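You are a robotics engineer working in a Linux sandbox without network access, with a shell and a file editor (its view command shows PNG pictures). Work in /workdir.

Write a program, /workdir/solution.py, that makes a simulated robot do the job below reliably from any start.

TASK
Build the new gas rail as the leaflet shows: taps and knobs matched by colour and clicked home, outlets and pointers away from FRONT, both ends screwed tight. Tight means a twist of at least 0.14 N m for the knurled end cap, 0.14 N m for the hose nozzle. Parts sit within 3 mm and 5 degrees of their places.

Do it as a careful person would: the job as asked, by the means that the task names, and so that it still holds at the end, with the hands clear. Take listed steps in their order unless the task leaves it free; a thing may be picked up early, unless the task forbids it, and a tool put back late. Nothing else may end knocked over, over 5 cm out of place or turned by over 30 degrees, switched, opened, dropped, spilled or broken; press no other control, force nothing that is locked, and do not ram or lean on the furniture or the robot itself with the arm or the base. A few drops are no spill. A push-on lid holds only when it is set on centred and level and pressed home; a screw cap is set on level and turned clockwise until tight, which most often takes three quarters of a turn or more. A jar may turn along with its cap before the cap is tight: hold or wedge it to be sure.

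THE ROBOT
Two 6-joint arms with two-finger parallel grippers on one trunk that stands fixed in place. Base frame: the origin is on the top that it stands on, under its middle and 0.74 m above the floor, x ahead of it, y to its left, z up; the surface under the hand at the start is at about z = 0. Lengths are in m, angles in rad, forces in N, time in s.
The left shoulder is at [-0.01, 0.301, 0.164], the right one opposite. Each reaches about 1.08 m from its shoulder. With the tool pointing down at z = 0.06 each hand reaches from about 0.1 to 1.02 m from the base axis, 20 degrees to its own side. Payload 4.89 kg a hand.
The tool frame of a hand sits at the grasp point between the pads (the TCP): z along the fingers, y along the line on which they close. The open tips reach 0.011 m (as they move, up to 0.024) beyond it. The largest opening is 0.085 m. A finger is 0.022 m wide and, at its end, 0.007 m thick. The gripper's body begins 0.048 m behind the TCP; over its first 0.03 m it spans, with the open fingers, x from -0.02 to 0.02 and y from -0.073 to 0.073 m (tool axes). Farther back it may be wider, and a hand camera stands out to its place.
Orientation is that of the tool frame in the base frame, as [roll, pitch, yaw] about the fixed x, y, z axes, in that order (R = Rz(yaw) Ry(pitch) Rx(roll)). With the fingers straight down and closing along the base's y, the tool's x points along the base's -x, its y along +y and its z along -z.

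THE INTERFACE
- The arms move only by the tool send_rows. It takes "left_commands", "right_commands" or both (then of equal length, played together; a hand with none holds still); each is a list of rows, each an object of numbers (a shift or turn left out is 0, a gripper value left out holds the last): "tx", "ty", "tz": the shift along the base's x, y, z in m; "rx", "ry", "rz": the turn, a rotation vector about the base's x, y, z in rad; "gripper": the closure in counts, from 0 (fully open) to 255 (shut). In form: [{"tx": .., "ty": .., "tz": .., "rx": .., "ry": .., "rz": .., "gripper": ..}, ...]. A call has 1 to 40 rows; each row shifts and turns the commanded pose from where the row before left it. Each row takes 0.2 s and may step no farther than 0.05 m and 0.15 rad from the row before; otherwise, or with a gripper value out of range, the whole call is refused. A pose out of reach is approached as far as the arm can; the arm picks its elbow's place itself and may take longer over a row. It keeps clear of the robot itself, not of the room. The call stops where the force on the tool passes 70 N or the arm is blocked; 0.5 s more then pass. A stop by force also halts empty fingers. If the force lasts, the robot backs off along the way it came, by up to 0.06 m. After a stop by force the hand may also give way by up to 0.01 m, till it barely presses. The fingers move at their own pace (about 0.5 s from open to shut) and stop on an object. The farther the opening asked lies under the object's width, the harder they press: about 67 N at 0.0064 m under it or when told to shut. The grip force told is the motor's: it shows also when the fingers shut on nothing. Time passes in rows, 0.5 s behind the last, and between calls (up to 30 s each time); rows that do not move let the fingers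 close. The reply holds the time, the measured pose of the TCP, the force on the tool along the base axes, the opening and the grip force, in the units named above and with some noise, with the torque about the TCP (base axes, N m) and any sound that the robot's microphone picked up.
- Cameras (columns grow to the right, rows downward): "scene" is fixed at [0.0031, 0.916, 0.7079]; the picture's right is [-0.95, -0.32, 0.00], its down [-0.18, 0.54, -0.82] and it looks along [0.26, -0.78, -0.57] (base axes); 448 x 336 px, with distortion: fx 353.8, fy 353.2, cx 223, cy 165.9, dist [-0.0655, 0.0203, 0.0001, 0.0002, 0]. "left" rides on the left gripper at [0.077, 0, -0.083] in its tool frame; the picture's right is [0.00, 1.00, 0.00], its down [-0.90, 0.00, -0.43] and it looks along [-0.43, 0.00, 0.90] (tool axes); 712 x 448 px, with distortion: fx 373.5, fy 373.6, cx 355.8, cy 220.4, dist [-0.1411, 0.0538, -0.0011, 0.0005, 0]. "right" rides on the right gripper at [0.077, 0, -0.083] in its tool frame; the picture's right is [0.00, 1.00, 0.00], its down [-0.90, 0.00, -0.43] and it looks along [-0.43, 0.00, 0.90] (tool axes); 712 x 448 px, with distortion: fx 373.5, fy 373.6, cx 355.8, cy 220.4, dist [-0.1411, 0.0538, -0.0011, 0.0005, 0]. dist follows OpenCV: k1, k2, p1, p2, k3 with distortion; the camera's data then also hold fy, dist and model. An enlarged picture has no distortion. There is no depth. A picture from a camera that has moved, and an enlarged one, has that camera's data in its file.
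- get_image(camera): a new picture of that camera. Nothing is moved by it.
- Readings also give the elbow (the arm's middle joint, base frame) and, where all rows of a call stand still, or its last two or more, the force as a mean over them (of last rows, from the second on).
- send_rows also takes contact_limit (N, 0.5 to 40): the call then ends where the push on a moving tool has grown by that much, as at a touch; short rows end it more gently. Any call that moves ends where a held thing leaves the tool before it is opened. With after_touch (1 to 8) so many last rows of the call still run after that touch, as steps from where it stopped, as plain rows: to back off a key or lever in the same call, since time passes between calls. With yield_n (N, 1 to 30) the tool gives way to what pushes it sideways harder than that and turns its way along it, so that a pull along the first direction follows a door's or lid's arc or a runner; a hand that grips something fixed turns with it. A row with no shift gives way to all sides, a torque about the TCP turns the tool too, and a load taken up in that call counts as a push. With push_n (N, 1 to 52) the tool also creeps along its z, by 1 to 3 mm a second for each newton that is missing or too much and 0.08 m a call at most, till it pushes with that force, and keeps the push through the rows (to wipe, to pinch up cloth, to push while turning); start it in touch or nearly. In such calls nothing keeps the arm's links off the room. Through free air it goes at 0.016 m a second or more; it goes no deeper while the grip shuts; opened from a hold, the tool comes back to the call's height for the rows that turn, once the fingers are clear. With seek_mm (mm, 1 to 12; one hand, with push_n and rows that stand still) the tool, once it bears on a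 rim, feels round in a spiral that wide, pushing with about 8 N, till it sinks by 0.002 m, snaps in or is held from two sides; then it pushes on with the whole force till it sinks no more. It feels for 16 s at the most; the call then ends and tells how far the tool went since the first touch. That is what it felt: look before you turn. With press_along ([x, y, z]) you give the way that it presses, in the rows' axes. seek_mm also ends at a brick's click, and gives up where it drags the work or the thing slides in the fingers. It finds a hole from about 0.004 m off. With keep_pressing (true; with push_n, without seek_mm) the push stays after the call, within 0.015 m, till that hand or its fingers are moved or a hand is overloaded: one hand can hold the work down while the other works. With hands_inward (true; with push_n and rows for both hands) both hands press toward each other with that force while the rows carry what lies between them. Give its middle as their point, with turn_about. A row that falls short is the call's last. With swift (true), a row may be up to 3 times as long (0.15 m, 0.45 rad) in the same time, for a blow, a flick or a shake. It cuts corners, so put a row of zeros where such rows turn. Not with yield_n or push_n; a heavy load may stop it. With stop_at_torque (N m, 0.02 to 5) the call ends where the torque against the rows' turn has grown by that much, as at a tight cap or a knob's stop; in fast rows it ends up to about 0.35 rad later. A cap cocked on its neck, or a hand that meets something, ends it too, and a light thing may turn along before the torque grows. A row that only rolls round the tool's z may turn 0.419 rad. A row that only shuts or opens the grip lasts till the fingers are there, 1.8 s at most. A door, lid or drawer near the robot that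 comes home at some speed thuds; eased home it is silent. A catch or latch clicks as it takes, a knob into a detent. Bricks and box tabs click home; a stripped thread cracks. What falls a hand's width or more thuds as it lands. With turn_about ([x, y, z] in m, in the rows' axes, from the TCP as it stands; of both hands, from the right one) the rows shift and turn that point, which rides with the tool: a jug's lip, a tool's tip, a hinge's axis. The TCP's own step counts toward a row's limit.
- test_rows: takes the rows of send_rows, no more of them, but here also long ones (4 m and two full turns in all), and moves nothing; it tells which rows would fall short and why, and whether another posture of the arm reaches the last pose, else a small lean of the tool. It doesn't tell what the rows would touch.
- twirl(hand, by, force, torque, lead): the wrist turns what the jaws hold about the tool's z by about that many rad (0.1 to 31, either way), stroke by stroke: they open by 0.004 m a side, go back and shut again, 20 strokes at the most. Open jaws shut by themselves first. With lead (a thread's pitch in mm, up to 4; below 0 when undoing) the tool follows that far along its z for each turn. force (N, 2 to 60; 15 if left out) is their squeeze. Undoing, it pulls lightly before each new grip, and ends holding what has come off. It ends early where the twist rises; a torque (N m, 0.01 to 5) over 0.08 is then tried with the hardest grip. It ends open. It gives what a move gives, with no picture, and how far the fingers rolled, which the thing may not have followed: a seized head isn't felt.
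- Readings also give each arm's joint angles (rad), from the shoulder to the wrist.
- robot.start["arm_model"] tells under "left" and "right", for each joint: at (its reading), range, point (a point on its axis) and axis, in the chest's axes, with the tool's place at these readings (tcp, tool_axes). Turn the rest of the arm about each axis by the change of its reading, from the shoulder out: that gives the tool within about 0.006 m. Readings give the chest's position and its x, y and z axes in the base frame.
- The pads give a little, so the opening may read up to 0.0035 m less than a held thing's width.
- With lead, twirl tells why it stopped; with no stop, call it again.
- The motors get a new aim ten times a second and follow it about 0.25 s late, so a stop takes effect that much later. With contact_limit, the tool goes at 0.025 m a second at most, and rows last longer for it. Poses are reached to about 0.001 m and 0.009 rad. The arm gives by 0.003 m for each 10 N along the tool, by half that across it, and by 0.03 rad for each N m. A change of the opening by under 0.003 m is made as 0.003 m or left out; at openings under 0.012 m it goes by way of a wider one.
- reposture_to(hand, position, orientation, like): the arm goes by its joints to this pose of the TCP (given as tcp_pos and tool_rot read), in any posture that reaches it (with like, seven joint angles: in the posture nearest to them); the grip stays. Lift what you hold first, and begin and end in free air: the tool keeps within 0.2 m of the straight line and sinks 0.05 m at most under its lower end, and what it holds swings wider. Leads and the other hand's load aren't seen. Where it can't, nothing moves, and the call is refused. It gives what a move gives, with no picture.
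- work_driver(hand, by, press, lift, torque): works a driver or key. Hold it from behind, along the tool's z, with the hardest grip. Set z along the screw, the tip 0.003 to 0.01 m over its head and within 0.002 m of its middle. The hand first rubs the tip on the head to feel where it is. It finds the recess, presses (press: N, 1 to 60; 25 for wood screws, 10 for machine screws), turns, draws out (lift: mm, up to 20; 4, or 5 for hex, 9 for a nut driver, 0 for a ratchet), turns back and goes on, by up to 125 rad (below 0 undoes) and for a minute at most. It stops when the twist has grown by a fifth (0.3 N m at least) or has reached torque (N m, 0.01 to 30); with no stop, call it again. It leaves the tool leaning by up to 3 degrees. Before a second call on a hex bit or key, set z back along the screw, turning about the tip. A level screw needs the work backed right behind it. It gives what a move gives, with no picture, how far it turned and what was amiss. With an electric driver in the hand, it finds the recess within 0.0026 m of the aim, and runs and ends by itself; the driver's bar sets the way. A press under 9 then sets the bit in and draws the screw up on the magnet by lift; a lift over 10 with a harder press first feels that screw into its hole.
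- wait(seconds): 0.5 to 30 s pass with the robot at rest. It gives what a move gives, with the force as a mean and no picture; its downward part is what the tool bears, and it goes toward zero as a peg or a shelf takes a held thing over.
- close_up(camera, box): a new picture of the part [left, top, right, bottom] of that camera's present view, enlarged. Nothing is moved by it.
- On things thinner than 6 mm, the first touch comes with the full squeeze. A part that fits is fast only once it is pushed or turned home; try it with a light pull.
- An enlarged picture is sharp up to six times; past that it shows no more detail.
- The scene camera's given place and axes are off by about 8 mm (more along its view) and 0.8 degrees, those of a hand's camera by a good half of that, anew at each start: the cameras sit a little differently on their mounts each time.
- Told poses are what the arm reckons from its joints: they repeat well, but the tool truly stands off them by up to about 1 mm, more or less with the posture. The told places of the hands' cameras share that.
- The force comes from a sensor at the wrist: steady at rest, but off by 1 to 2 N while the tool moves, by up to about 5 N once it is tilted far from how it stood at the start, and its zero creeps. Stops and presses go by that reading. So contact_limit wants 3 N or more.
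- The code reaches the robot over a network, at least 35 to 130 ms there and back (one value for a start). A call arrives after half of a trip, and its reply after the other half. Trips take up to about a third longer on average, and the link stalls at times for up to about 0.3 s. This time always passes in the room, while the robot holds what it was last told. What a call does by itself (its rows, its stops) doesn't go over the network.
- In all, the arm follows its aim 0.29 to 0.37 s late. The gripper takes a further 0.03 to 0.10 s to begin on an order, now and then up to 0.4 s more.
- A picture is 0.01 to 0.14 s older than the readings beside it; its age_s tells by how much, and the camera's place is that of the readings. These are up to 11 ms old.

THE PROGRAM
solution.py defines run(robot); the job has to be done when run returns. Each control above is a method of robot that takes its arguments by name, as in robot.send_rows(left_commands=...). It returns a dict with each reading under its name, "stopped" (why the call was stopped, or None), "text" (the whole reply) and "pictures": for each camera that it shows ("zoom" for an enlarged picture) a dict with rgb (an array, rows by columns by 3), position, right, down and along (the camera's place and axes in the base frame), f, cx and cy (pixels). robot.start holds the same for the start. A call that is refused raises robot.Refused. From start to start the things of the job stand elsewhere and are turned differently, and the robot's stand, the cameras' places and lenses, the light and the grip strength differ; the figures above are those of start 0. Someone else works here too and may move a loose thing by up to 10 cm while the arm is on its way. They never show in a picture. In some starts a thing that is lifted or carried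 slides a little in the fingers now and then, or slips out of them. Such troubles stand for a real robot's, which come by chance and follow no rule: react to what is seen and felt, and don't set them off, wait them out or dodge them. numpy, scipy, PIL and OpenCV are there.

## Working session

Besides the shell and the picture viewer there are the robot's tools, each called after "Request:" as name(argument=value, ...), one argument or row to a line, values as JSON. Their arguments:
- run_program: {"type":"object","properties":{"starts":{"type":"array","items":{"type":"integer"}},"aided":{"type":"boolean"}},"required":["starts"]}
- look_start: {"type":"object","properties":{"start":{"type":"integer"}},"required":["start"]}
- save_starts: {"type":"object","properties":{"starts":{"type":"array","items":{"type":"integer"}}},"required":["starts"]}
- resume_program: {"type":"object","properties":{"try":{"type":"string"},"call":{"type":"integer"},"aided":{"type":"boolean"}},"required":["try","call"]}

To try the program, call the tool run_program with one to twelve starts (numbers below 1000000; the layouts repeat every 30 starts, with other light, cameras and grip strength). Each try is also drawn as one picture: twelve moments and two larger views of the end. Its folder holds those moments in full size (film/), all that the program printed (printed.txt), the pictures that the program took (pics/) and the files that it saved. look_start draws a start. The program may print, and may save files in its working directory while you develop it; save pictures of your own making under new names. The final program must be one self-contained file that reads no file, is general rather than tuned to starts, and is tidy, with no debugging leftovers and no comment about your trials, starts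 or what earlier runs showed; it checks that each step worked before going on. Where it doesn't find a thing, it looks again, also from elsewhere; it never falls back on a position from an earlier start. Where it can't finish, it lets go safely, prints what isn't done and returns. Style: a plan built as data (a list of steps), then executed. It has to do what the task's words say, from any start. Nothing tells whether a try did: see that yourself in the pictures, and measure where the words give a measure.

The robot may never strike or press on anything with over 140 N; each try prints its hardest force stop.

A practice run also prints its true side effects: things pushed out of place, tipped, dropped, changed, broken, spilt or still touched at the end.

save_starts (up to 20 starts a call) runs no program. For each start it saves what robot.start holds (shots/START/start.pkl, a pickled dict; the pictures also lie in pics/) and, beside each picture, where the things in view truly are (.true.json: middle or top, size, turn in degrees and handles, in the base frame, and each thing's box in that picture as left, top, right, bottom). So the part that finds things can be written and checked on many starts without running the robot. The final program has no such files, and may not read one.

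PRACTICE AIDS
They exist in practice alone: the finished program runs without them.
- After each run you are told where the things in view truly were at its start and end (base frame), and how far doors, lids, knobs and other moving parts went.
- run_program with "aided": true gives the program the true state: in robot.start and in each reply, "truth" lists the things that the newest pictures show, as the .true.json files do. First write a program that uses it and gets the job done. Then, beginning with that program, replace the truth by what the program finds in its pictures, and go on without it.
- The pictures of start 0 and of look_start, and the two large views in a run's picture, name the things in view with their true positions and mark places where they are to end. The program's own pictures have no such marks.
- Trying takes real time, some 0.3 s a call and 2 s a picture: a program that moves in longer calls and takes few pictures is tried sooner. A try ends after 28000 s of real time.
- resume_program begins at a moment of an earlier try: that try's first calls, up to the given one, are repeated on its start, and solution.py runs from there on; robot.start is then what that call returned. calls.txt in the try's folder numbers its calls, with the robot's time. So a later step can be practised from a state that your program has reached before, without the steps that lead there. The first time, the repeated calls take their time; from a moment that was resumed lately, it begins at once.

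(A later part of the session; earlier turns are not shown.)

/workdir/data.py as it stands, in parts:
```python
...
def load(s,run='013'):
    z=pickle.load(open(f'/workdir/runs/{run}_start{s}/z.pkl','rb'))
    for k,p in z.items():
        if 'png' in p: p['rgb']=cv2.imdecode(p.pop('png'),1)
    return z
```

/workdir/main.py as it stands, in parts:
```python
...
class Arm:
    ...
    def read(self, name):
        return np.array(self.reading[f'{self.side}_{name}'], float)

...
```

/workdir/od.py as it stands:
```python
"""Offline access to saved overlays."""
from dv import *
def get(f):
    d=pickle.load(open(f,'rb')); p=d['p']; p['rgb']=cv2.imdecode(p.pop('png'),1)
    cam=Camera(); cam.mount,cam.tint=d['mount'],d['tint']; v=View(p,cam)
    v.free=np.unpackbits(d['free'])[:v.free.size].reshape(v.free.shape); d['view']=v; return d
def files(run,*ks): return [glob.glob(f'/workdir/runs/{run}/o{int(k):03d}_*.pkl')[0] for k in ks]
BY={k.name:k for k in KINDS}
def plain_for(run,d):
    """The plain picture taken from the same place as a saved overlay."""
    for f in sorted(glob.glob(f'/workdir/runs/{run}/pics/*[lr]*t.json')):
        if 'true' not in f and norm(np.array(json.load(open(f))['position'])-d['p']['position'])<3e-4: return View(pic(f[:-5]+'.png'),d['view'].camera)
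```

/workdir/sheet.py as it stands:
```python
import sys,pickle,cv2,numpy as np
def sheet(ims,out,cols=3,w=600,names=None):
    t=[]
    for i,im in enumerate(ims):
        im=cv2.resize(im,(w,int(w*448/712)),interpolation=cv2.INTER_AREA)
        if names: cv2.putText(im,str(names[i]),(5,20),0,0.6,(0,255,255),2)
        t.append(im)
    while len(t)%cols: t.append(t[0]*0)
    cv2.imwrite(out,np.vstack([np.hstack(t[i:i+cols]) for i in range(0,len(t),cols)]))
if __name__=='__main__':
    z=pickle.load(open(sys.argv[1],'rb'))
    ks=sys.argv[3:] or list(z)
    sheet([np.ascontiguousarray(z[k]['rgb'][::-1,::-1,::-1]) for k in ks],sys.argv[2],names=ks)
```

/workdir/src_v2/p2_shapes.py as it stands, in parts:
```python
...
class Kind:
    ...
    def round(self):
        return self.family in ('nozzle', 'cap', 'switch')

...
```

```bash
cd /workdir; python rep.py 019; grep -n -v ' \. ' runs/019_start29/log.txt | sed -n 1,90p | cut -c1-200
```

```text
===== 019_start27
   661.4 #502  !! The gas rail is built.
   661.4 #502  !! cpu 70
   junk [] oracle 0 seek ['398.2 insert white tap', '546.2 insert blue knob', '593.1 insert green knob']
===== 019_start28
   65.9 #54   ID hose nozzle 0.40 [316.7 370.7  25.6] tilt91 z>17 x>52 4 o019 TRUE hose nozzle [13.3  2.3  0.4] y11.0 t90 1.6s
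   669.2 #503  !! The gas rail is built.
   669.2 #503  !! cpu 72
   junk [] oracle 0 seek ['384.9 insert white tap', '541.1 insert blue knob', '601.1 insert green knob']
===== 019_start29
   176.9 #132  !! Setback: there is no way to take the end cap
   193.4 #143   FIT examine end cap 0.03 d [ 0.  -0.   0.1] [ 0.1 -0.3  0. ] o048 | put_on end cap
   193.4 #143  !! Setback: there is no way to take the end cap
   207.1 #155   FIT examine end cap 0.01 d [ 0.  -0.   0.1] [-0.1 -0.4  0. ] o054 | put_on end cap
   207.1 #155  !! Setback: there is no way to take the end cap
   219.9 #166   FIT examine end cap 0.01 d [0.  0.  0.2] [-0.1 -0.2 -0.1] o059 | put_on end cap
   219.9 #166  !! Setback: there is no way to take the end cap
   232.7 #178   FIT examine end cap 0.01 d [-0.1  0.2 -0.9] [-0.2 -0.7  0. ] o065 | put_on end cap
   232.7 #178  !! Setback: there is no way to take the end cap
   245.0 #189   FIT examine end cap 0.01 d [ 0. -0. -0.] [-0.  -0.5  0. ] o070 | put_on end cap
   245.0 #189  !! Setback: there is no way to take the end cap
   257.8 #200   FIT examine end cap 0.01 d [ 0.  -0.   0.3] [ 0.1 -0.3  0.1] o075 | put_on end cap
   257.8 #200  !! Setback: there is no way to take the end cap
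   270.7 #210  !! Not done: screw on the end cap; click in the blue tap; click in the green tap; click in the white tap; set a switch on the blue tap; set a switch on the gr
   270.7 #210  !! cpu 86
   junk [] oracle 0 seek []
===== 019_start32
   110.6 #87    RAIL 0.39 [322.8  79.    0. ] [-0.4 -0.5  0. ] -0.36 o038 0.1s | insert hose nozzle
   113.7 #90    RAIL 0.23 [323.4  79.4   0. ] [-0.3  0.2  0. ] 179.76 o039 0.1s | insert hose nozzle
   113.7 #90    RAIL 0.23 [323.4  79.4   0. ] [1.5 0.2 0. ] 179.73 o040 0.1s | insert hose nozzle
   117.2 #93    RAIL 0.40 [322.9  79.1   0. ] [-0.5 -0.3 -0. ] -0.32 o041 0.1s | insert hose nozzle
   117.2 #94    FIT check_load hose nozzle 0.35 d [-0.7 -0.5 -0.8] [0.  1.6 0. ] o042 0.5s | insert hose nozzle
   498.8 #373   GRIP ignition switch right cost 2.5 lean 10 slant 79 open 46 tool [ 151.3 -124.2   36.2] hold [ 0.1 -0.  21.5] [0.98, -0.0, -0.19] stopover 288 4.2s
   508.2 #377   GRIP ignition switch right cost 2.4 lean 20 slant 71 open 46 tool [ 146.1 -124.    33.8] hold [ 0.1 -0.  20. ] [0.95, -0.0, -0.32] stopover 288 4.4s
   520.0 #381  !! Setback: the right hand has no clear way
   541.4 #401   FIT examine ignition switch 0.06 d [-0.1  0.1  3.7] [ 0.  -0.1  0.3] o071 | put_on ignition switch
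   541.4 #402   GRIP ignition switch right cost 2.4 lean 20 slant 70 open 46 tool [ 147.9 -124.6   33.7] hold [ 0.1 -0.  20. ] [0.94, -0.0, -0.35] stopover 288 4.3s
   558.9 #414    STUDY ignition switch 0.73 [ 153.7 -123.7   15.9] tilt88 z>5 x>92 o073 o074 o075 TRUE ignition swi [-0.7  0.7 -1.9] y95.0 t90 13.7s
   558.9 #415   GRIP ignition switch right cost 2.4 lean 10 slant 78 open 46 tool [ 157.3 -123.4   37.1] hold [ 0.1 -0.  21.5] [0.98, -0.0, -0.21] stopover 288 4.0s
   583.8 #419   GRIP ignition switch right cost 2.4 lean 10 slant 81 open 46 tool [ 158.1 -124.4   37. ] hold [ 0.1 -0.  21.5] [0.99, 0.0, -0.16] stopover 288 4.3s
   625.9 #449    STUDY ignition switch 0.78 [225.2  83.   17.9] tilt174 z>11 x>-62 o079 o080 o081 TRUE ignition swi [-2.2 -0.   0.1] y44.0 t180 12.8s
   806.9 #588  !! The gas rail is built.
   806.9 #588  !! cpu 125
   junk [] oracle 1 seek ['299.2 insert blue tap', '350.0 insert green tap', '416.3 insert white tap']
===== 019_start43
   73.9 #74   GRIP hose nozzle left cost 3.5 lean 10 slant 79 open 43 tool [342.5 561.8  34.8] hold [ 0.2 -0.  21.5] [0.98, 0.0, -0.19] stopover 288 2.9s
   93.9 #78   GRIP hose nozzle left cost 3.4 lean 10 slant 79 open 43 tool [342.  561.8  34.8] hold [ 0.2  0.  21.5] [0.98, 0.0, -0.19] stopover 288 2.9s
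   663.6 #518  !! The gas rail is built.
   663.6 #518  !! cpu 73
   junk [(0.22, 'end cap', 'o011')] oracle 0 seek ['170.3 insert hose nozzle', '379.0 insert green tap', '522.3 insert ignition switch', '559.9 insert blue knob', '639.2 insert white knob']
===== 019_start49
   77.8 #70   ID end cap 0.35 [384.4 558.9  14.1] tilt83 z>100 x>-80 1 o032 TRUE knurled end  [-2.4 -0.9 -1.1] y6.0 t87 0.5s
   187.5 #134   ID end cap 0.29 [382.1 558.5  13.5] tilt87 z>97 x>-85 1 o042 TRUE knurled end  [-0.1 -0.5 -0.5] y6.0 t87 0.5s
   198.1 #143    STUDY end cap 0.45 [383.4 557.9  13.1] tilt87 z>97 x>-60 o043 o044 o045 TRUE knurled end  [-1.4  0.1 -0.1] y6.0 t87 14.7s
   231.0 #156    RAIL 0.35 [323.3 130.9  -0. ] [-0.1  0.1 -0. ] -0.15 o047 0.2s | insert end cap
   237.5 #159    RAIL 0.22 [322.1 130.5   0. ] [1.6 0.2 0. ] 179.62 o048 0.1s | insert end cap
   237.5 #159    RAIL 0.22 [322.  130.5   0. ] [ 1.7 -0.1  0. ] 179.57 o049 0.1s | insert end cap
   668.6 #511  !! The gas rail is built.
   668.6 #511  !! cpu 86
   junk [] oracle 0 seek ['250.6 insert end cap', '343.4 insert blue tap', '472.2 insert ignition switch', '530.8 insert ignition switch', '605.1 insert green knob', '645.9 insert white knob']
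1:   0.0 #0  == set_up right
4:   8.5 #5   RAIL 0.24 [370.   26.5  -0. ] [-0.2  0.1 -0. ] -179.97 o001 0.1s
5:   8.5 #5   RAIL 0.79 [370.   26.8  -0. ] [-0.2  0.3 -0. ] 0.03  0.1s
6:   8.5 #5   RAIL 0.79 [370.1  27.5  -0. ] [-0.5 -0.7 -0. ] -0.01  0.1s
7:   8.5 #5   RAIL 0.24 [370.1  27.8  -0. ] [-0.5 -0.5 -0. ] 179.98 o002 0.1s
11:  21.2 #15   CAL 4 [372.   29.6  -0. ] tilt0 z>-30 x>-0 0.20 [-0.5  5.  -3.9] [0.3 0.4 0.2] 1.1s
12:  21.2 #15  == scan [  50. -220.]
14:  27.1 #19   ID blue knob 0.76 [ 423.3 -295.6   20. ] tilt0 z>-45 x>163 4 o003 TRUE small contro [-0.3  0.6  5. ] y73.0 t0 0.8s
15:  27.1 #20   ID ignition switch 0.79 [ 299.  -165.    17.6] tilt0 z>127 x>2 1 o004 TRUE ignition swi [0.  0.  0.4] y-136.0 t0 0.8s
16:  27.1 #21   ID ignition switch 0.83 [ 474.7 -184.2   17.6] tilt0 z>39 x>-0 1 o005 TRUE ignition swi [-0.7  0.2  0.4] y-122.0 t0 1.1s
17:  27.1 #22   ID green knob 0.76 [ 362.  -290.5   20. ] tilt0 z>-103 x>-35 8 o006 TRUE medium contr [-0.   0.5  5. ] y-125.0 t0 1.8s
18:  27.1 #23   ID hose nozzle 0.52 [456.7  70.7  25.6] tilt90 z>131 x>96 4 o007 TRUE hose nozzle [-9.7 10.3  0.4] y132.0 t90 1.5s
19:  27.1 #24   ID ignition switch 0.49 [ 211.3 -220.9   14.4] tilt47 z>-180 x>0 1 o008 TRUE ignition swi [ 0.7 -0.1 -0.4] y154.0 t46 1.0s
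20:  27.1 #25   ID white knob 0.75 [ 263.7 -293.4   20. ] tilt0 z>-132 x>-91 4 o009 TRUE large contro [0.3 0.4 5. ] y179.0 t0 0.8s
21:  27.1 #26   ID end cap 0.06 [ 350.  -112.2   35.1] tilt0 z>31 x>-1 1 o010 JUNK 0.8s
22:  27.1 #27   ID end cap 0.13 [ 216.5 -377.2   11.1] tilt0 z>-83 x>-1 4 o011 JUNK 0.7s
23:  27.1 #28   ID end cap 0.13 [ 558.4 -322.3   11.1] tilt0 z>-70 x>-1 1 o012 JUNK 0.6s
24:  27.1 #29   ID end cap 0.11 [ 558.8 -322.8   11.1] tilt0 z>-89 x>-1 4 o013 JUNK 0.8s
25:  27.1 #30   ID end cap 0.18 [ 556.2 -216.3   13. ] tilt90 z>89 x>-137 1 o014 JUNK 0.7s
26:  27.1 #30  == scan [ -80. -200.]
28:  41.9 #34   ID end cap 0.08 [ 220.7 -387.7   11.1] tilt0 z>145 x>-1 4 o015 JUNK 0.9s
29:  41.9 #35   ID end cap 0.11 [ 342.2 -126.8   37.8] tilt85 z>-1 x>178 1 o016 JUNK 0.8s
30:  41.9 #36   ID end cap 0.07 [ 41.7 -32.   11.1] tilt0 z>159 x>0 1 o017 JUNK 0.5s
31:  41.9 #36  == set_up left
34:  51.2 #41   RAIL 0.78 [376.4  30.2  -0. ] [-0.2  0.3 -0. ] -0.52  0.1s
35:  51.2 #41   RAIL 0.23 [376.4  30.   -0. ] [-0.2  0.  -0. ] 179.47 o018 0.1s
36:  51.2 #41   RAIL 0.78 [376.5  31.4  -0. ] [-0.2 -1.  -0. ] -0.54  0.1s
37:  51.2 #41   RAIL 0.23 [376.4  29.9  -0. ] [-0.3 -0.  -0. ] 179.48 o019 0.1s
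41:  62.8 #51   CAL 4 [372.1  30.6   0. ] tilt0 z>98 x>-0 0.17 [-2.4 -1.7 -4.5] [ 0.2  0.3 -0.3] 1.2s
42:  62.8 #51  == scan [ 50. 100.]
44:  68.8 #55   ID white tap 0.67 [282.7 280.4  40. ] tilt0 z>-35 x>90 4 o020 TRUE large gas ta [-0.7  7.6  7. ] y0.0 t0 1.1s
45:  68.8 #56   ID end cap 0.04 [ 349.1 -100.4   35.1] tilt0 z>95 x>0 1 o021 JUNK 0.9s
46:  68.8 #57   ID green tap 0.62 [362.4 280.3  40. ] tilt0 z>-97 x>89 4 o022 TRUE medium gas t [-0.4  7.7  7. ] y0.0 t0 1.1s
47:  68.8 #58   ID blue tap 0.66 [442.9 280.4  40. ] tilt0 z>-55 x>90 4 o023 TRUE small gas ta [-0.9  7.6  7. ] y0.0 t0 1.5s
48:  68.8 #59   ID end cap 0.15 [554.9  89.2  11.1] tilt0 z>-93 x>1 1 o024 JUNK 0.4s
49:  68.8 #60   ID end cap 0.04 [443.1 258.6  39.1] tilt0 z>-112 x>-1 5 o025 JUNK 1.7s
50:  68.8 #61   ID end cap 0.00 [557.8 288.7  11.1] tilt0 z>131 x>0 1 o026 JUNK 0.4s
51:  68.8 #62   ID white tap 0.03 [383.3 263.9  40. ] tilt0 z>-82 x>179 5 o027 JUNK 1.1s
52:  68.8 #63   ID end cap 0.09 [537.3 260.7  11.1] tilt0 z>1 x>-1 1 o028 JUNK 0.4s
53:  68.8 #63  == scan [ 50. 370.]
55:  81.2 #67   ID end cap 0.56 [418.2 429.7  11.1] tilt0 z>47 x>0 1 o029 TRUE knurled end  [-1.2 -0.7 11.9] y13.0 t0 0.3s
56:  81.2 #68   ID end cap 0.05 [349.7 190.6  35.1] tilt0 z>-104 x>0 1 o030 JUNK 0.3s
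57:  81.2 #69   ID green tap 0.12 [450.8 302.8  40. ] tilt0 z>-13 x>-102 4 o031 TRUE small gas ta [ -8.8 -14.8   7. ] y0.0 t0 1.4s
58:  81.2 #70   ID white tap 0.09 [288.1 294.9  40. ] tilt0 z>-23 x>-90 4 o032 TRUE large gas ta [-6.1 -6.9  7. ] y0.0 t0 1.3s
59:  81.2 #71   ID green tap 0.09 [354.1 304.1  40. ] tilt0 z>-139 x>-75 4 o033 TRUE medium gas t [  7.9 -16.1   7. ] y0.0 t0 2.1s
60:  81.2 #72   ID end cap 0.14 [566.6 476.   11.1] tilt0 z>132 x>0 1 o034 JUNK 0.3s
61:  81.2 #73   ID end cap 0.11 [309.7 506.8  11.1] tilt0 z>69 x>-1 1 o035 JUNK 0.6s
62:  81.2 #74   ID ignition switch 0.16 [423.8 506.7  15.2] tilt87 z>27 x>-153 1 o036 JUNK 1.0s
63:  81.2 #75   ID end cap 0.09 [243.6 439.9  13.7] tilt94 z>-90 x>-91 1 o037 JUNK 0.8s
64:  81.2 #76   ID end cap 0.03 [558.6 159.6  13.9] tilt96 z>179 x>178 1 o038 JUNK 0.6s
65:  81.2 #77   ID none [399.1 298.2  22. ] 1 o039 JUNK 0.2s
66:  81.2 #77  == put_on hose nozzle
67:  81.2 #78   GRIP hose nozzle left cost 3.8 lean 30 slant 60 open 35 tool [447.5  81.3  42.2] hold [ 3.8 -0.  21.4] [-0.87, -0.0, -0.49] stopover False 0.3s
69:  98.3 #81   ID hose nozzle 0.54 [455.7  71.3  25.7] tilt89 z>131 x>-66 1 o040 TRUE hose nozzle [-8.7  9.7  0.3] y132.0 t90 0.9s
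70:  98.3 #82   GRIP hose nozzle left cost 3.7 lean 30 slant 59 open 35 tool [446.5  81.9  42.3] hold [ 3.8  0.  21.4] [-0.86, -0.0, -0.52] stopover False 0.3s
74: 104.9 #86   == insert hose nozzle
77: 111.5 #90    RAIL 0.62 [372.4  30.   -0. ] [ 0.2 -0.6 -0. ] -0.17  0.1s
78: 111.5 #91    FIT check_load hose nozzle 0.67 d [-0.4 -0.9 -0.2] [-0.  -0.3  0. ] o041 0.7s
85: 119.6 #97  == screw hose nozzle
86: 119.6 #97   == regrip hose nozzle 
90: 126.0 #102    RAIL 0.76 [372.8  31.2   0. ] [0.4 1.2 0. ] -0.18  0.1s
91: 126.0 #103    FIT examine hose nozzle 0.67 d [ 0.1 -0.1  4.1] [-0.6  0.2  0.3] o042
115: 173.2 #126  == inspect hose nozzle
119: 176.9 #131   RAIL 0.76 [373.2  30.7  -0. ] [ 0.4 -0.5 -0. ] -0.11  0.1s
120: 176.9 #132   FIT examine hose nozzle 0.63 d [-0.2 -0.1 -0.1] [ 0.   0.2 -0.1] o043
121: 176.9 #132  == put_on end cap
122: 176.9 #132  !! Setback: there is no way to take the end cap
123: 176.9 #132  == recover
124: 176.9 #132   == scan [  50.2 -139.7]
126: 184.8 #136    ID end cap 0.06 [ 350.4 -107.7   35.1] tilt0 z>84 x>-0 5 o044 JUNK 1.8s
127: 184.8 #137    ID white knob 0.05 [ 531.5 -363.3    8. ] tilt0 z>-14 x>89 4 o045 JUNK 0.9s
128: 184.8 #138    ID end cap 0.12 [553.7 -17.   11.1] tilt0 z>-19 x>1 1 o046 JUNK 0.7s
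129: 184.8 #139    ID end cap 0.18 [ 568.9 -220.5   14. ] tilt96 z>75 x>74 1 o047 JUNK 0.6s
130: 184.8 #139  == put_on end cap
132: 193.4 #142   RAIL 0.81 [372.1  29.7  -0. ] [-1. -1.  0.] -0.05  0.1s
133: 193.4 #143   FIT examine end cap 0.03 d [ 0.  -0.   0.1] [ 0.1 -0.3  0. ] o048
134: 193.4 #143  !! Setback: there is no way to take the end cap
135: 193.4 #143  == recover
136: 193.4 #143   == scan [ 51.6 140.2]
138: 201.1 #147    ID white tap 0.65 [282.8 280.   40. ] tilt0 z>-44 x>90 4 o049 TRUE large gas ta [-0.8  8.   7. ] y0.0 t0 1.0s
139: 201.1 #148    ID end cap 0.11 [553.   89.8  11.1] tilt0 z>-179 x>0 1 o050 JUNK 0.5s
140: 201.1 #149    ID none [460.4 246.4  22. ] 1 o051 JUNK 0.2s
141: 201.1 #150    ID none [394.8 260.4  22. ] 1 o052 JUNK 0.2s
142: 201.1 #151    ID end cap 0.01 [560.4 329.7  13.1] tilt90 z>117 x>-57 1 o053 JUNK 0.4s
143: 201.1 #151  == put_on end cap
145: 207.1 #154   RAIL 0.81 [372.   29.9   0. ] [-0.1  0.2  0. ] -0.07  0.1s
146: 207.1 #155   FIT examine end cap 0.01 d [ 0.  -0.   0.1] [-0.1 -0.4  0. ] o054
147: 207.1 #155  !! Setback: there is no way to take the end cap
148: 207.1 #155  == recover
149: 207.1 #155   == scan [ 50.7 139. ]
```

```bash
cd /workdir; cat ov.py; python ov.py 019_start29 29; cp v/a.png v/b.png; python ov.py 019_start32 38 41 42; sed -n '/^ 498.8/,/^ 541.4/p' runs/019_start32/log.txt | cut -c1-220
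```

```text
import sys,glob,cv2
from sheet import sheet
d=glob.glob(f'/workdir/runs/{sys.argv[1]}*')[0] if '/' not in sys.argv[1] else sys.argv[1]
fs=[glob.glob(f'{d}/o{int(k):03d}_*.jpg')[0] for k in sys.argv[2:]]
n=len(fs); cols=1 if n==1 else 2 if n<=4 else 3 if n<=9 else 4
sheet([cv2.imread(f) for f in fs],'/workdir/v/a.png',cols=cols,w=712 if n<=4 else 520 if n<=9 else 400,names=[f.split('/')[-1][:-4] for f in fs])
 498.8 #370   . r 4 [ 0.3 -0.7 34.8] 0.01 129  -> [322.5  78.6 195.1] F [ 0.1 -0.7  1.8] Tz -0.01 w 40.5 0 q -0.73  
 498.8 #371   RAIL 0.76 [322.6  78.8   0. ] [-0.1 -0.   0. ] 0.26  0.3s
 498.8 #372   FIT examine ignition switch 0.80 d [-0.3 -0.2  0.1] [ 0.2 -0.1  0.2] o063
 498.8 #372  == put_on ignition switch
 498.8 #373   GRIP ignition switch right cost 2.5 lean 10 slant 79 open 46 tool [ 151.3 -124.2   36.2] hold [ 0.1 -0.  21.5] [0.98, -0.0, -0.19] stopover 288 4.2s
 508.2 #375   . r 18 [-171.2 -202.8  -68.9] 1.50 117  -> [ 151.6 -124.5  125.4] F [-0.2 -0.5  1.4] Tz 0.02 w 46.2 0 q 0.83  
 508.2 #376   ID ignition switch 0.48 [ 152.8 -123.4   15. ] tilt89 z>5 x>-160 1 o064 TRUE ignition swi [ 0.2  0.4 -1. ] y95.0 t90 1.0s
 508.2 #377   GRIP ignition switch right cost 2.4 lean 20 slant 71 open 46 tool [ 146.1 -124.    33.8] hold [ 0.1 -0.  20. ] [0.95, -0.0, -0.32] stopover 288 4.4s
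 516.0 #379   . r 7 [ -5.5   0.5 -56.6] 0.18 117  -> [ 145.9 -123.6   69.5] F [-0.1 -1.4  0.8] Tz 0.1 w 46.2 0 q 0.96  
 518.3 #380   . r 8 [  0.    0.  -35.7] 0.00  cont=6 -> [ 146.3 -123.4   33.1] F [ 0.6 -0.5  1.3] Tz 0.06 w 46.2 0 q 0.96  
 520.0 #381   . r 1 [0. 0. 0.] 0.00 255  -> [ 146.2 -123.4   33.1] F [ 0.2 -1.2  0.5] Tz 0.1 w 29.9 62 q 0.96  
 520.0 #381   == set_down 
 520.0 #381  !! Setback: the right hand has no clear way
 520.0 #381  == recover
 521.8 #383   . r 2 [ 0.   0.  26.9] 0.00   -> [ 145.9 -123.8   60.7] F [ 0.5 -1.  -0.9] Tz 0.07 w 29.9 63 q 0.96  
 523.3 #384   . r 4 [ 0.2 -0.2 -6.9] 0.00   -> [ 145.8 -123.8   53.2] F [ 0.8 -1.2  0.8] Tz 0.09 w 29.9 62 q 0.96  
 526.6 #385   . r 12 [  0.   0. -23.] 0.00  cont=6 -> [ 146.1 -124.2   32.8] F [ 0.8 -1.1  1.4] Tz 0.1 w 29.9 62 q 0.96  the force on the tool changed by as much as was asked
 527.5 #386   . r 1 [0.  0.  0.2] 0.00   -> [ 146.1 -124.2   32.8] F [ 0.5 -1.5  1.2] Tz 0.11 w 29.9 62 q 0.96  
 528.6 #387   . r 1 [0. 0. 0.] 0.00 130  -> [ 146.1 -124.2   32.8] F [ 0.8 -1.2  0.8] Tz 0.1 w 41.5 0 q 0.96  
 528.6 #387   == scan [ -70.  -205.1]
 529.8 #389    . r 2 [ 0.   0.  27.2] 0.00   -> [ 146.2 -124.2   60.6] F [ 0.1 -1.6 -0.5] Tz 0.1 w 41.5 0 q 0.96  
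 533.9 #390    . r 17 [137.4   0.6 251.3] 0.80 0  -> [ 283.2 -123.5  311.7] F [ 0.3 -0.5  2.3] Tz -0.05 w 85.3 0 q 0.39  
 533.9 #392    ID ignition switch 0.61 [ 154.6 -123.9   14.9] tilt90 z>5 x>21 1 o065 TRUE ignition swi [-1.6  0.9 -0.9] y95.0 t90 1.0s
 533.9 #393    ID end cap 0.07 [ 176.1 -328.8   11.1] tilt0 z>168 x>-1 4 o066 JUNK 0.6s
 533.9 #394    ID end cap 0.08 [294.8 -74.7  35.1] tilt0 z>5 x>-1 1 o067 JUNK 0.7s
 533.9 #395    ID end cap 0.12 [48.9 -7.8 11.1] tilt0 z>-88 x>-0 1 o068 JUNK 0.3s
 533.9 #396    ID end cap 0.01 [512.3 -11.6  11.1] tilt0 z>118 x>-0 1 o069 JUNK 0.6s
 533.9 #397    ID end cap 0.03 [431.2  50.5  26.7] tilt79 z>114 x>-68 1 o070 JUNK 0.6s
 533.9 #397  == put_on ignition switch
 541.4 #399   . r 11 [  39.8  127.3 -117.2] 0.52 129  -> [322.9   4.1 194.4] F [ 0.7 -0.9  0.8] Tz 0.01 w 42.2 0 q 0.47  
```

View /workdir/v/b.png

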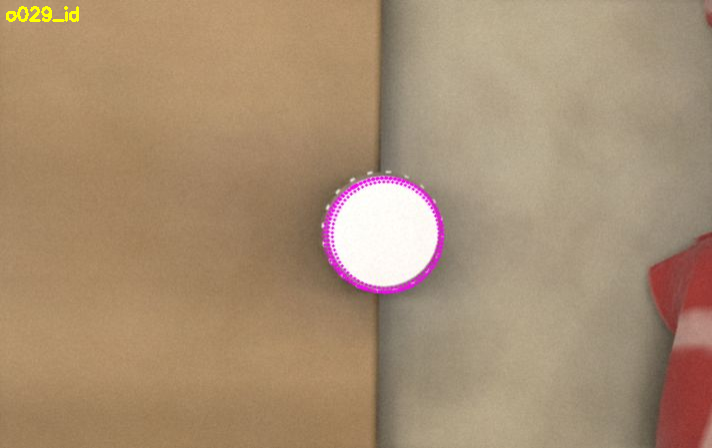

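View /workdir/v/a.png

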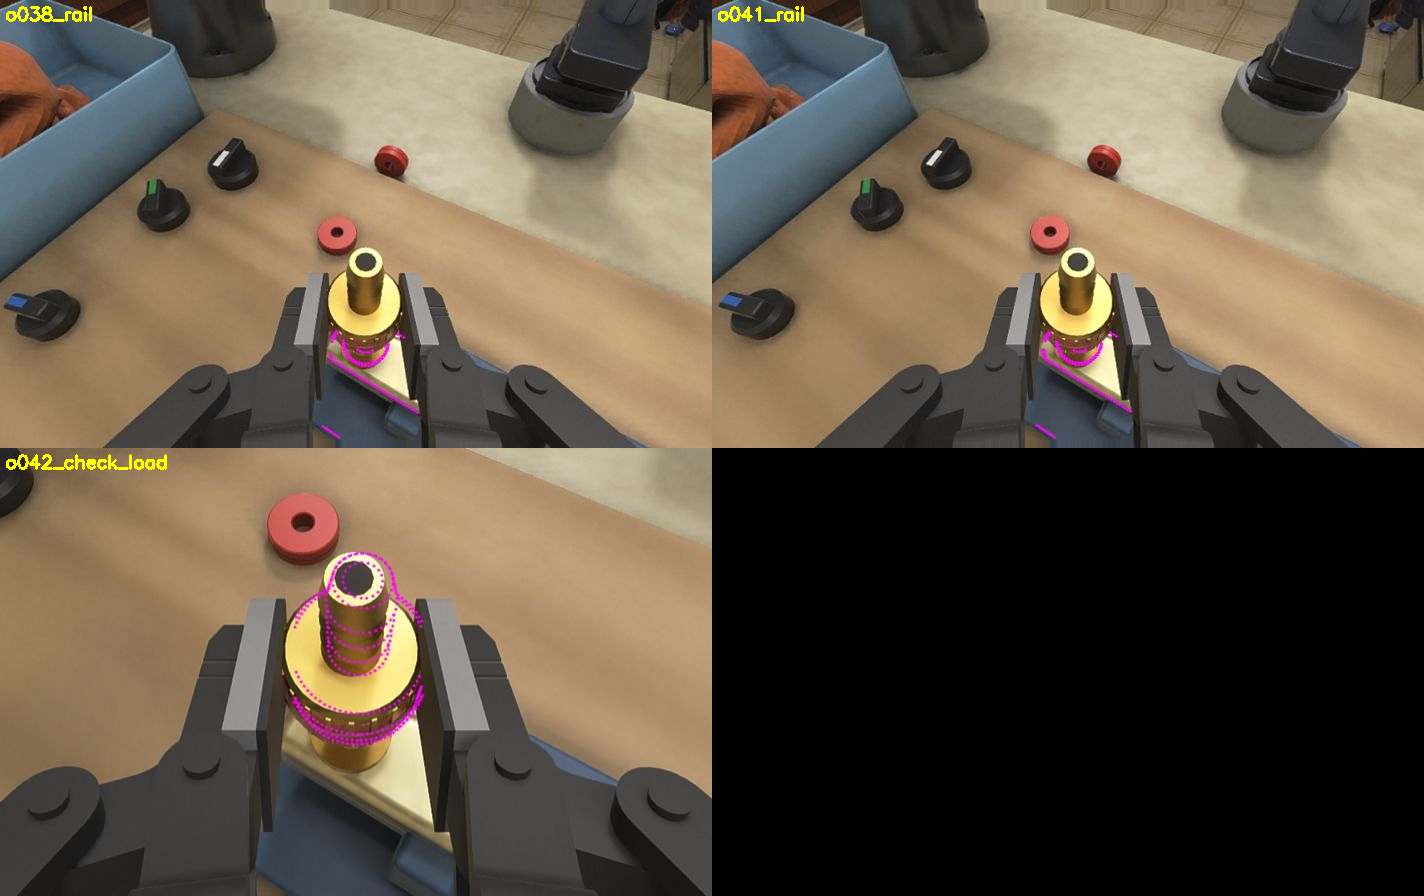

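```bash
cd /workdir; grep -h CAL runs/019_start*/log.txt | cut -c1-160; grep -h check_load runs/019_start32/log.txt | cut -c1-140; sed -n '/^ 285/,/^ 312/p' runs/019_start32/log.txt | cut -c1-220 | head -40; cat t_cal3.py | head -60
```

```text
  22.1 #15   CAL 4 [322.   30.9  -0. ] tilt0 z>144 x>-0 0.14 [-0.9  1.9 -8.3] [ 0.1 -0.5  0.2] 1.1s
  62.8 #50   CAL 4 [321.2  30.8   0. ] tilt0 z>-177 x>0 0.19 [-0.1 -4.1  8.1] [-0.   0.2 -0.3] 1.2s
  20.3 #15   CAL 4 [372.6  31.6   0. ] tilt0 z>38 x>-0 0.12 [1.2 1.3 2. ] [-0.1  1.1  0. ] 1.1s
  60.3 #49   CAL 4 [371.6  31.6  -0. ] tilt0 z>-4 x>0 0.13 [ 1.6  0.4 -2.6] [-0.3 -0.1  0.2] 1.1s
  21.2 #15   CAL 4 [372.   29.6  -0. ] tilt0 z>-30 x>-0 0.20 [-0.5  5.  -3.9] [0.3 0.4 0.2] 1.1s
  62.8 #51   CAL 4 [372.1  30.6   0. ] tilt0 z>98 x>-0 0.17 [-2.4 -1.7 -4.5] [ 0.2  0.3 -0.3] 1.2s
  19.5 #15   CAL 4 [323.   79.5   0. ] tilt0 z>52 x>0 0.07 [-1.5 -1.5 -2. ] [ 0.3  0.4 -0.3] 1.0s
  58.4 #49   CAL 4 [323.3  79.5   0. ] tilt0 z>24 x>-0 0.25 [-3.2 -3.7 -2.3] [ 0.1 -0.1  0.4] 1.1s
  18.4 #15   CAL 4 [322.6 129.8   0. ] tilt0 z>-143 x>-0 0.17 [ 3.2 -1.7  4.3] [ 0.7  0.2 -0.4] 1.1s
  56.8 #50   CAL 4 [323.5 130.2   0. ] tilt0 z>168 x>-0 0.16 [-2.3  0.2 -4.9] [0.4 0.1 0.5] 1.1s
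  19.5 #15   CAL 4 [322.9 130.5   0. ] tilt0 z>116 x>-0 0.12 [ 0.7 -1.9 -2.1] [0.6 0.  0.5] 1.2s
  57.8 #49   CAL 4 [322.5 130.9   0. ] tilt0 z>-59 x>-0 0.16 [-0.5 -0.5  4.1] [ 0.2 -0.5  0.8] 1.0s
 117.2 #94    FIT check_load hose nozzle 0.35 d [-0.7 -0.5 -0.8] [0.  1.6 0. ] o042 0.5s
 207.2 #155    FIT check_load end cap 0.58 d [ 0.1 -0.7 -0.4] [ 0.   0.3 -0. ] o046 0.3s
 288.6 #210    FIT check_load blue tap 0.71 d [-1.2 -1.  -0. ] [-0.1  0.4  0. ] o050 0.5s
 333.5 #248    FIT check_load green tap 0.70 d [ 0.  -1.   0.9] [-0.1  0.1  0. ] o053 0.5s
 393.6 #289    FIT check_load white tap 0.67 d [ 0.4 -1.   2.7] [-0.1  1.6  0. ] o056 0.5s
 452.4 #331    FIT check_load ignition switch 0.73 d [-0.3 -0.5 -2.7] [-0.  -0.7 -0. ] o059 0.3s
 482.9 #358    FIT check_load ignition switch 0.72 d [ 0.7 -0.3 -0. ] [-0.  -0.1  0. ] o062 0.3s
 599.3 #427    FIT check_load ignition switch 0.74 d [-0.5 -0.2  1. ] [ 0.  -0.7  0. ] o077 0.3s
 651.6 #463    FIT check_load ignition switch 0.69 d [ 0.2 -0.5  1.3] [0.  1.7 0. ] o083 0.3s
 682.1 #489    FIT check_load blue knob 0.73 d [ 1.1 -0.8  0.6] [ 0.  -0.7 -0. ] o086 0.3s
 726.8 #525    FIT check_load green knob 0.76 d [ 0.4 -0.7 -0.1] [-0.1 -0.9 -0. ] o089 0.4s
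 773.2 #563    FIT check_load white knob 0.76 d [ 1.2 -0.4  3.3] [-0.1 -0.6  0. ] o092 0.5s
from od import *
ims=[]
for st,side in ((21,'left'),(20,'left')):
        run=f'runs/017_start{st}'
        fs=[f for f in sorted(glob.glob(f'{run}/pics/*_{side}.png')) if not f.split('/')[-1].startswith('000')][:4]
        cam=Camera(); V=[View(pic(f),cam) for f in fs]; v=own=View(pic(fs[-1]),cam)
        s0=pickle.load(open(f'shots/{st}/start.pkl','rb'))
        class R: start=s0
        eye=Arm(R,side).eye
        for w in V: w.hide([(hand_shape(OPEN),w.told@inv(eye))])
        g=search_rail(V[0])[1]; tool=own.told@inv(eye)
        r,mis=calibrate(V,g,own,tool)
        p=polish(own,pads_shape(),[tool],[2,2,2,.5,.5,.5],tool[:3,:3]); print(score(own,pads_shape(),tool),p[0])
        K=3; im=cv2.resize(np.uint8(255*(v.rgb[...,::-1]/255)**.6),None,fx=K,fy=K,interpolation=cv2.INTER_CUBIC)
        for t,c in ((tool,(255,0,255)),(p[1],(0,255,0))):
          for u in v.outline(pads_shape(),t)[1]: cv2.circle(im,tuple(((u+.5)*K*16-8).round().astype(int)),14,c,-1,cv2.LINE_AA,4)
        ims.append(im[K*230:,K*60:K*652])
cv2.imwrite('v/a.png',np.vstack(ims))
```

```bash
cd /workdir; cat > yo.py <<'E'
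import sys,glob,re,numpy as np
for d in sorted(sum((glob.glob(f'/workdir/runs/{a}*') for a in sys.argv[1:]),[])):
    side='?'; out=[]; ex=[]; last=None
    for l in open(d+'/log.txt'):
        m=re.search(r' \. ([lr]) ',l)
        if m: side=m[1]
        m=re.search(r'FIT check_load (\w+) (\w+) (0\.\d\d) d \[(.*?)\]',l)
        if m: out.append(f"{side}:{m[2][:3]} {float(m[4].split()[1]):+.1f}")
        if 'seek' in l: out[-1]+='*'
    print(d[-12:],' '.join(out))
E
python yo.py 019; python yo.py 017 | head -12
```

```text
/019_start27 l:noz +0.6 l:cap +0.1 l:tap +1.0 l:tap +0.9 r:tap +0.7* r:swi +0.5 r:swi +0.5 r:swi +0.7 r:kno -0.5* r:kno -0.6* r:kno +0.8
/019_start28 l:noz +0.4 l:cap +1.1 l:tap +0.9 l:tap +0.7 l:tap +0.9* l:swi +1.0 l:swi +1.1 r:swi -1.0 r:kno +0.5* r:kno -1.3* r:kno +0.7
/019_start29 l:noz -0.9
/019_start32 l:noz -0.5 l:cap -0.7 l:tap -1.0* l:tap -1.0* r:tap -1.0* r:swi -0.5 r:swi -0.3 r:swi -0.2 r:swi -0.5 r:kno -0.8 r:kno -0.7 l:kno -0.4
/019_start43 l:noz +0.5 r:noz -0.9* r:cap -0.6 r:tap -0.7 r:tap -0.8* r:tap -0.5 r:swi -0.9 r:swi -0.7 r:swi -0.8* r:kno +0.5* r:kno +0.6 r:kno +0.3*
/019_start49 l:noz -0.3 l:cap -0.5* l:tap +0.3* r:tap -0.8 r:tap -0.2 r:swi -0.7* r:swi -0.5 r:swi -0.6* r:kno -0.9 r:kno -0.6* r:kno -0.6*
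/017_start10 r:noz +0.1 r:cap -0.3* r:tap -0.7 r:tap +0.0 r:tap -0.7 r:swi -0.0* r:swi -0.2 r:swi -0.1 r:kno -0.6* r:kno -0.6* l:kno +0.6*
/017_start13 l:noz +0.8 l:noz +0.5* r:cap +0.1* r:tap +0.3
/017_start15 l:noz -0.4* l:cap +0.2* l:tap +0.0* l:tap -0.2* l:tap +0.1 l:swi +0.1* l:swi -0.1* l:swi +0.1 l:kno +0.1 l:kno -0.1* l:kno -0.2*
/017_start17 l:noz +0.5 l:cap +0.3 l:tap +0.2 l:tap +0.2 r:tap +0.6* r:swi +0.5* r:swi +0.4* r:swi +0.3* r:kno +0.7 r:kno +0.2* r:kno +1.1
/017_start19 l:noz -0.1* l:cap +0.2* l:tap +0.3 r:tap -0.4 r:tap -0.3 r:swi -0.1 r:swi -0.0 r:swi -0.0 r:kno -0.1 r:kno -0.4* r:kno -0.3
/017_start20 l:noz +0.0 l:noz -0.3* l:cap +0.4* l:tap +0.1 l:tap -0.5 l:tap +0.4 l:tap -0.0 l:tap +0.2 l:tap +0.1 l:tap +0.1 l:tap +0.1
/017_start21 l:noz -0.1 l:noz -0.2* r:cap -0.4* r:tap -0.6 r:tap -0.4 r:tap -0.5 l:swi +0.0 l:swi -0.2* l:swi -0.3 l:swi -0.1* l:kno -0.5 l:kno -0.5 l:kno -0.9
/017_start25 l:noz -0.0 l:cap +0.4* l:tap +0.2 l:tap +0.2 l:tap +0.1 l:swi +0.1 l:swi +0.3 l:swi +0.1 l:kno +0.3 l:kno -0.1 l:kno +0.1*
/017_start26 l:noz +0.0* r:cap +0.2 r:tap -0.4 r:tap -0.3 r:tap -0.2* r:swi -0.3 l:swi -0.3
s/017_start3 l:noz -0.2 l:cap -0.4 l:tap -0.2* l:tap -0.6 l:tap -0.4* l:swi -0.3* l:swi -0.6 l:swi -0.4 l:kno -0.6 l:kno -0.1 l:kno +0.1
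s/017_start7 l:noz +0.4* l:cap +0.0 l:tap +0.1* l:tap +0.4* r:tap -0.7* r:swi -0.3* r:swi -0.4 l:swi -0.0* r:kno -0.8* r:kno -0.9 r:kno -1.1*
s/017_start9 l:noz +0.1* l:cap +0.0 l:tap +0.2* l:tap +0.5 l:tap +0.3 l:tap -0.1 l:tap -0.0 l:tap +0.1* r:tap +0.3* r:swi +0.4 r:swi +0.2* r:swi +0.3 r:kno +0.5 r:kno +0.4 r:kno +0.5*
```

```bash
cd /workdir; cat > t_seek.py <<'E'
import sys,glob,re,pickle,numpy as np
np.set_printoptions(precision=1,suppress=True,sign='+')
for d in sorted(sum((glob.glob(f'/workdir/runs/{a}*') for a in sys.argv[1:]),[])):
    L=open(d+'/log.txt').read().split('\n'); print(d[-11:])
    for i,l in enumerate(L):
        m=re.search(r'FIT check_load (\w+) (\w+) (0\.\d\d) d \[(.*?)\] \[(.*?)\] (o\d+)',l)
        if not m: continue
        o=pickle.load(open(glob.glob(f'{d}/{m[6]}_*.pkl')[0],'rb')); R=o['tool'][:3,:3]
        rows=[]
        for k in L[i+1:]:
            if ' . ' not in k: break
            rows.append(k)
        pos=lambda k:np.array(re.search(r'-> \[(.*?)\]',k)[1].split(),float)
        F=lambda k:np.array(re.search(r'F \[(.*?)\]',k)[1].split(),float)
        j=[n for n,k in enumerate(rows) if 'cont=' in k][0]
        end=[n for n,k in enumerate(rows) if n>j and re.search(r'\. . 1 ',k)]
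        e=end[min(2,len(end)-1)]
        dl=pos(rows[e])-pos(rows[j-1]); dl[2]=0
        ax=np.cross(R[:,1],[0,0,-1]); ax/=np.linalg.norm(ax)
        print(' ',rows[0].split('. ')[1][0],m[2][:4],m[3],'d',np.array(m[4].split(),float),'moved x,y',np.array([dl@ax,dl@R[:,1]]),'SEEK' if any('seek' in k for k in rows) else '','F',F(rows[j])-F(rows[j-1]), 'dz',round(pos(rows[j])[2]-pos(rows[e])[2],1))
E
python t_seek.py 019
```

```text
019_start27
  l nozz 0.65 d [-1.2 +0.6 -0.9] moved x,y [-0.5 -0.1]  F [+0.1 +1.5 +3.2] dz -0.1
  l cap 0.64 d [+0.1 +0.1 -0.2] moved x,y [-0.1 +0.4]  F [+0.1 +0.3 +0.9] dz 0.0
  l tap 0.71 d [+0.1 +1.  +0.2] moved x,y [-0.6 -0. ]  F [-0.2 +0.3 +1.9] dz -0.3
  l tap 0.71 d [+0.3 +0.9 +0. ] moved x,y [-0.3 -0.3]  F [-0.2 -0.3 +1.6] dz 0.0
  r tap 0.69 d [+0.1 +0.7 -0.6] moved x,y [+0.3 -0.7] SEEK F [-0.3 -0.2 -0.5] dz 8.6
  r swit 0.72 d [-0.6 +0.5 +0.2] moved x,y [+0.3 -0.4]  F [+0.4 +0.1 +0.6] dz 0.0
  r swit 0.71 d [-0.5 +0.5 +0.3] moved x,y [-0.4 -0.2]  F [-0.9 -0.5 +4. ] dz 0.0
  r swit 0.71 d [-0.8 +0.7 +0.2] moved x,y [+0.  +0.9]  F [+0.3 -0.3 +0.3] dz 0.0
  r knob 0.71 d [-0.7 -0.5 -0.4] moved x,y [-0.2 -0.2] SEEK F [-0.4 +0.  +0.6] dz 9.7
  r knob 0.74 d [-0.1 -0.6 +0. ] moved x,y [-0.6 +0.6] SEEK F [+0.1 +0.  +1.1] dz 10.6
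  r knob 0.74 d [-0.6 +0.8 -0.1] moved x,y [-0.9 -0.2]  F [+0.  +0.6 +0.6] dz -0.1
019_start28
  l nozz 0.66 d [+0.3 +0.4 -0. ] moved x,y [-0.  -0.6]  F [-0.9 -1.  -2. ] dz 0.0
  l cap 0.62 d [+0.  +1.1 -0.1] moved x,y [+0.5 -0. ]  F [-0.6 -0.1 +0.4] dz 0.0
  l tap 0.71 d [+0.6 +0.9 +0.7] moved x,y [+0.1 +0.1]  F [-1.3 +0.8 +5.3] dz -0.2
  l tap 0.57 d [+0.6 +0.7 -0.2] moved x,y [-0.5 -0.7]  F [+1.5 -1.2 +1.7] dz -0.2
  l tap 0.66 d [+1.  +0.9 +0.3] moved x,y [-1.3 -0.2] SEEK F [+0.3 +0.3 +2.1] dz 10.0
  l swit 0.71 d [-0.5 +1.  +0.4] moved x,y [+0.1 -0.7]  F [+0.2 -0.8 +0.2] dz 0.0
  l swit 0.71 d [-0.5 +1.1 +0.2] moved x,y [-0.7 +0.1]  F [+0.5 +0.4 +0.6] dz 0.0
  r swit 0.75 d [-0.7 -1.  +0.1] moved x,y [+0.1 +0.1]  F [-1.1 -0.7 +5. ] dz 0.0
  r knob 0.69 d [-0.1 +0.5 +0.2] moved x,y [-0.5 +0.6] SEEK F [+0.2 -0.6 +0.7] dz 10.4
  r knob 0.69 d [-0.6 -1.3 -0.3] moved x,y [-0.8 +0.6] SEEK F [-0.3 -0.4 +0.9] dz 10.4
  r knob 0.78 d [-0.4 +0.7 -0.1] moved x,y [-0.1 -0.5]  F [+0.7 +0.  +1.5] dz 0.0
019_start29
  l nozz 0.67 d [-0.4 -0.9 -0.2] moved x,y [+0.  -0.4]  F [+1.  -0.2 +1.5] dz 0.0
019_start32
  l nozz 0.35 d [-0.7 -0.5 -0.8] moved x,y [-0.7 +0.3]  F [-0.7 -0.5 +0.9] dz 0.0
  l cap 0.58 d [+0.1 -0.7 -0.4] moved x,y [+0.4 +0.1]  F [+0.4 +1.  +0.9] dz 0.0
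  l tap 0.71 d [-1.2 -1.  -0. ] moved x,y [+0.8 +0.4] SEEK F [+0.1 +0.9 +1.7] dz 8.7
  l tap 0.70 d [+0.  -1.  +0.9] moved x,y [+2.6 +0.9] SEEK F [-0.1 -1.1 +0.7] dz 9.5
  r tap 0.67 d [+0.4 -1.  +2.7] moved x,y [+1.2 -0.2] SEEK F [-1.3 -0.3 +0.6] dz 9.1
  r swit 0.73 d [-0.3 -0.5 -2.7] moved x,y [-0.9 -0.4]  F [+0.1 +0.2 +1. ] dz -0.1
  r swit 0.72 d [+0.7 -0.3 -0. ] moved x,y [-0.3 +0. ]  F [-0.1 +0.2 +1.3] dz 0.0
  r swit 0.74 d [-0.5 -0.2 +1. ] moved x,y [-0.2 -0.4]  F [+0.5 +0.1 +0.7] dz 0.0
  r swit 0.69 d [+0.2 -0.5 +1.3] moved x,y [-0.1 +0.4]  F [+0.1 -0.6 +1.2] dz 0.0
  r knob 0.73 d [+1.1 -0.8 +0.6] moved x,y [-0.4 -0. ]  F [+2.3 -1.5 +3.8] dz -0.2
  r knob 0.76 d [+0.4 -0.7 -0.1] moved x,y [+0.1 +0.2]  F [-0.5 +0.4 +2.2] dz 0.0
  l knob 0.76 d [+1.2 -0.4 +3.3] moved x,y [+0.6 -0.1]  F [+0.8 -0.1 +1.9] dz -0.1
019_start43
  l nozz 0.73 d [-1.3 +0.5 -1.3] moved x,y [+0.2 -0.3]  F [-0.4 +0.  +2.1] dz -0.8
  r nozz 0.69 d [-0.1 -0.9 -0.3] moved x,y [+0.8 -0.8] SEEK F [-0.1 +0.4 -0.4] dz 10.1
  r cap 0.60 d [+0.3 -0.6 +0.2] moved x,y [+0.4 +0.4]  F [+0.2 +0.2 +1.2] dz 0.0
  r tap 0.72 d [-1.1 -0.7 -1. ] moved x,y [+0.2 +0.8]  F [+0.1 +0.3 +2. ] dz -0.2
  r tap 0.72 d [-0.7 -0.8 -0.8] moved x,y [+0.8 -1.2] SEEK F [-0.7 -0.5 +0.8] dz 9.5
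  r tap 0.69 d [-0.7 -0.5 -0.8] moved x,y [+0.4 +0.5]  F [-0.2 +0.  +1.1] dz 0.0
  r swit 0.73 d [+0.3 -0.9 -0.3] moved x,y [-0.6 +0.1]  F [+0.4 -0.2 +0.8] dz 0.0
  r swit 0.73 d [+0.3 -0.7 -0.2] moved x,y [-0.  -0.1]  F [-0.4 +0.2 +0.5] dz 0.0
  r swit 0.69 d [-0.1 -0.8 -0.2] moved x,y [-0.6 -0.3] SEEK F [-0.5 +0.2 +0.9] dz 24.5
  r knob 0.72 d [+0.3 +0.5 +0.2] moved x,y [-0.8 +0.9] SEEK F [-0.3 -0.4 -0.1] dz 9.2
  r knob 0.74 d [-0.2 +0.6 -0.6] moved x,y [+0. +0.]  F [+0.1 -0.2 +1.3] dz 0.0
  r knob 0.79 d [+0.4 +0.3 -0.7] moved x,y [-0.1 +0.2] SEEK F [-0.6 +0.1 +0.5] dz 9.9
019_start49
  l nozz 0.71 d [+0.2 -0.3 +0.5] moved x,y [-0.9 +0.2]  F [+0.5 +0.2 +1.3] dz 0.0
  l cap 0.65 d [-1.9 -0.5 -0.7] moved x,y [-1.5 +0.5] SEEK F [-0.1 -0.7 +1.3] dz 10.5
  l tap 0.71 d [-0.5 +0.3 -0.4] moved x,y [+0.8 -0.9] SEEK F [-1.4 -0.4 -0.7] dz 9.0
  r tap 0.70 d [-1.  -0.8 -1.4] moved x,y [-0.4 -0.5]  F [+0.4 -0.4 +1.6] dz -0.3
  r tap 0.69 d [-0.7 -0.2 -1.1] moved x,y [-0.1 +0.1]  F [-0.7 +0.1 +2.3] dz -0.2
  r swit 0.74 d [-0.4 -0.7 +0.1] moved x,y [+0.  +0.6] SEEK F [-0.7 -0.2 +0.6] dz 24.1
  r swit 0.75 d [-0.2 -0.5 +0.3] moved x,y [-0.1 -0.1]  F [-1.1 -0.7 +3.7] dz -0.1
  r swit 0.75 d [-0.6 -0.6 -0.1] moved x,y [-0.5 -0.2] SEEK F [+0.1 +0.1 +0.3] dz 24.3
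  r knob 0.69 d [-0.1 -0.9 -0.1] moved x,y [+0.1 +0.2]  F [+0.3 +0.2 +2. ] dz -0.1
  r knob 0.72 d [-0.3 -0.6 -0.2] moved x,y [-0.4 -0.1] SEEK F [+0.8 +0.6 +0.9] dz 9.1
  r knob 0.77 d [-0.  -0.6 -0.4] moved x,y [-0.  -0.7] SEEK F [+0.1 +0.2 +0.8] dz 9.7
```

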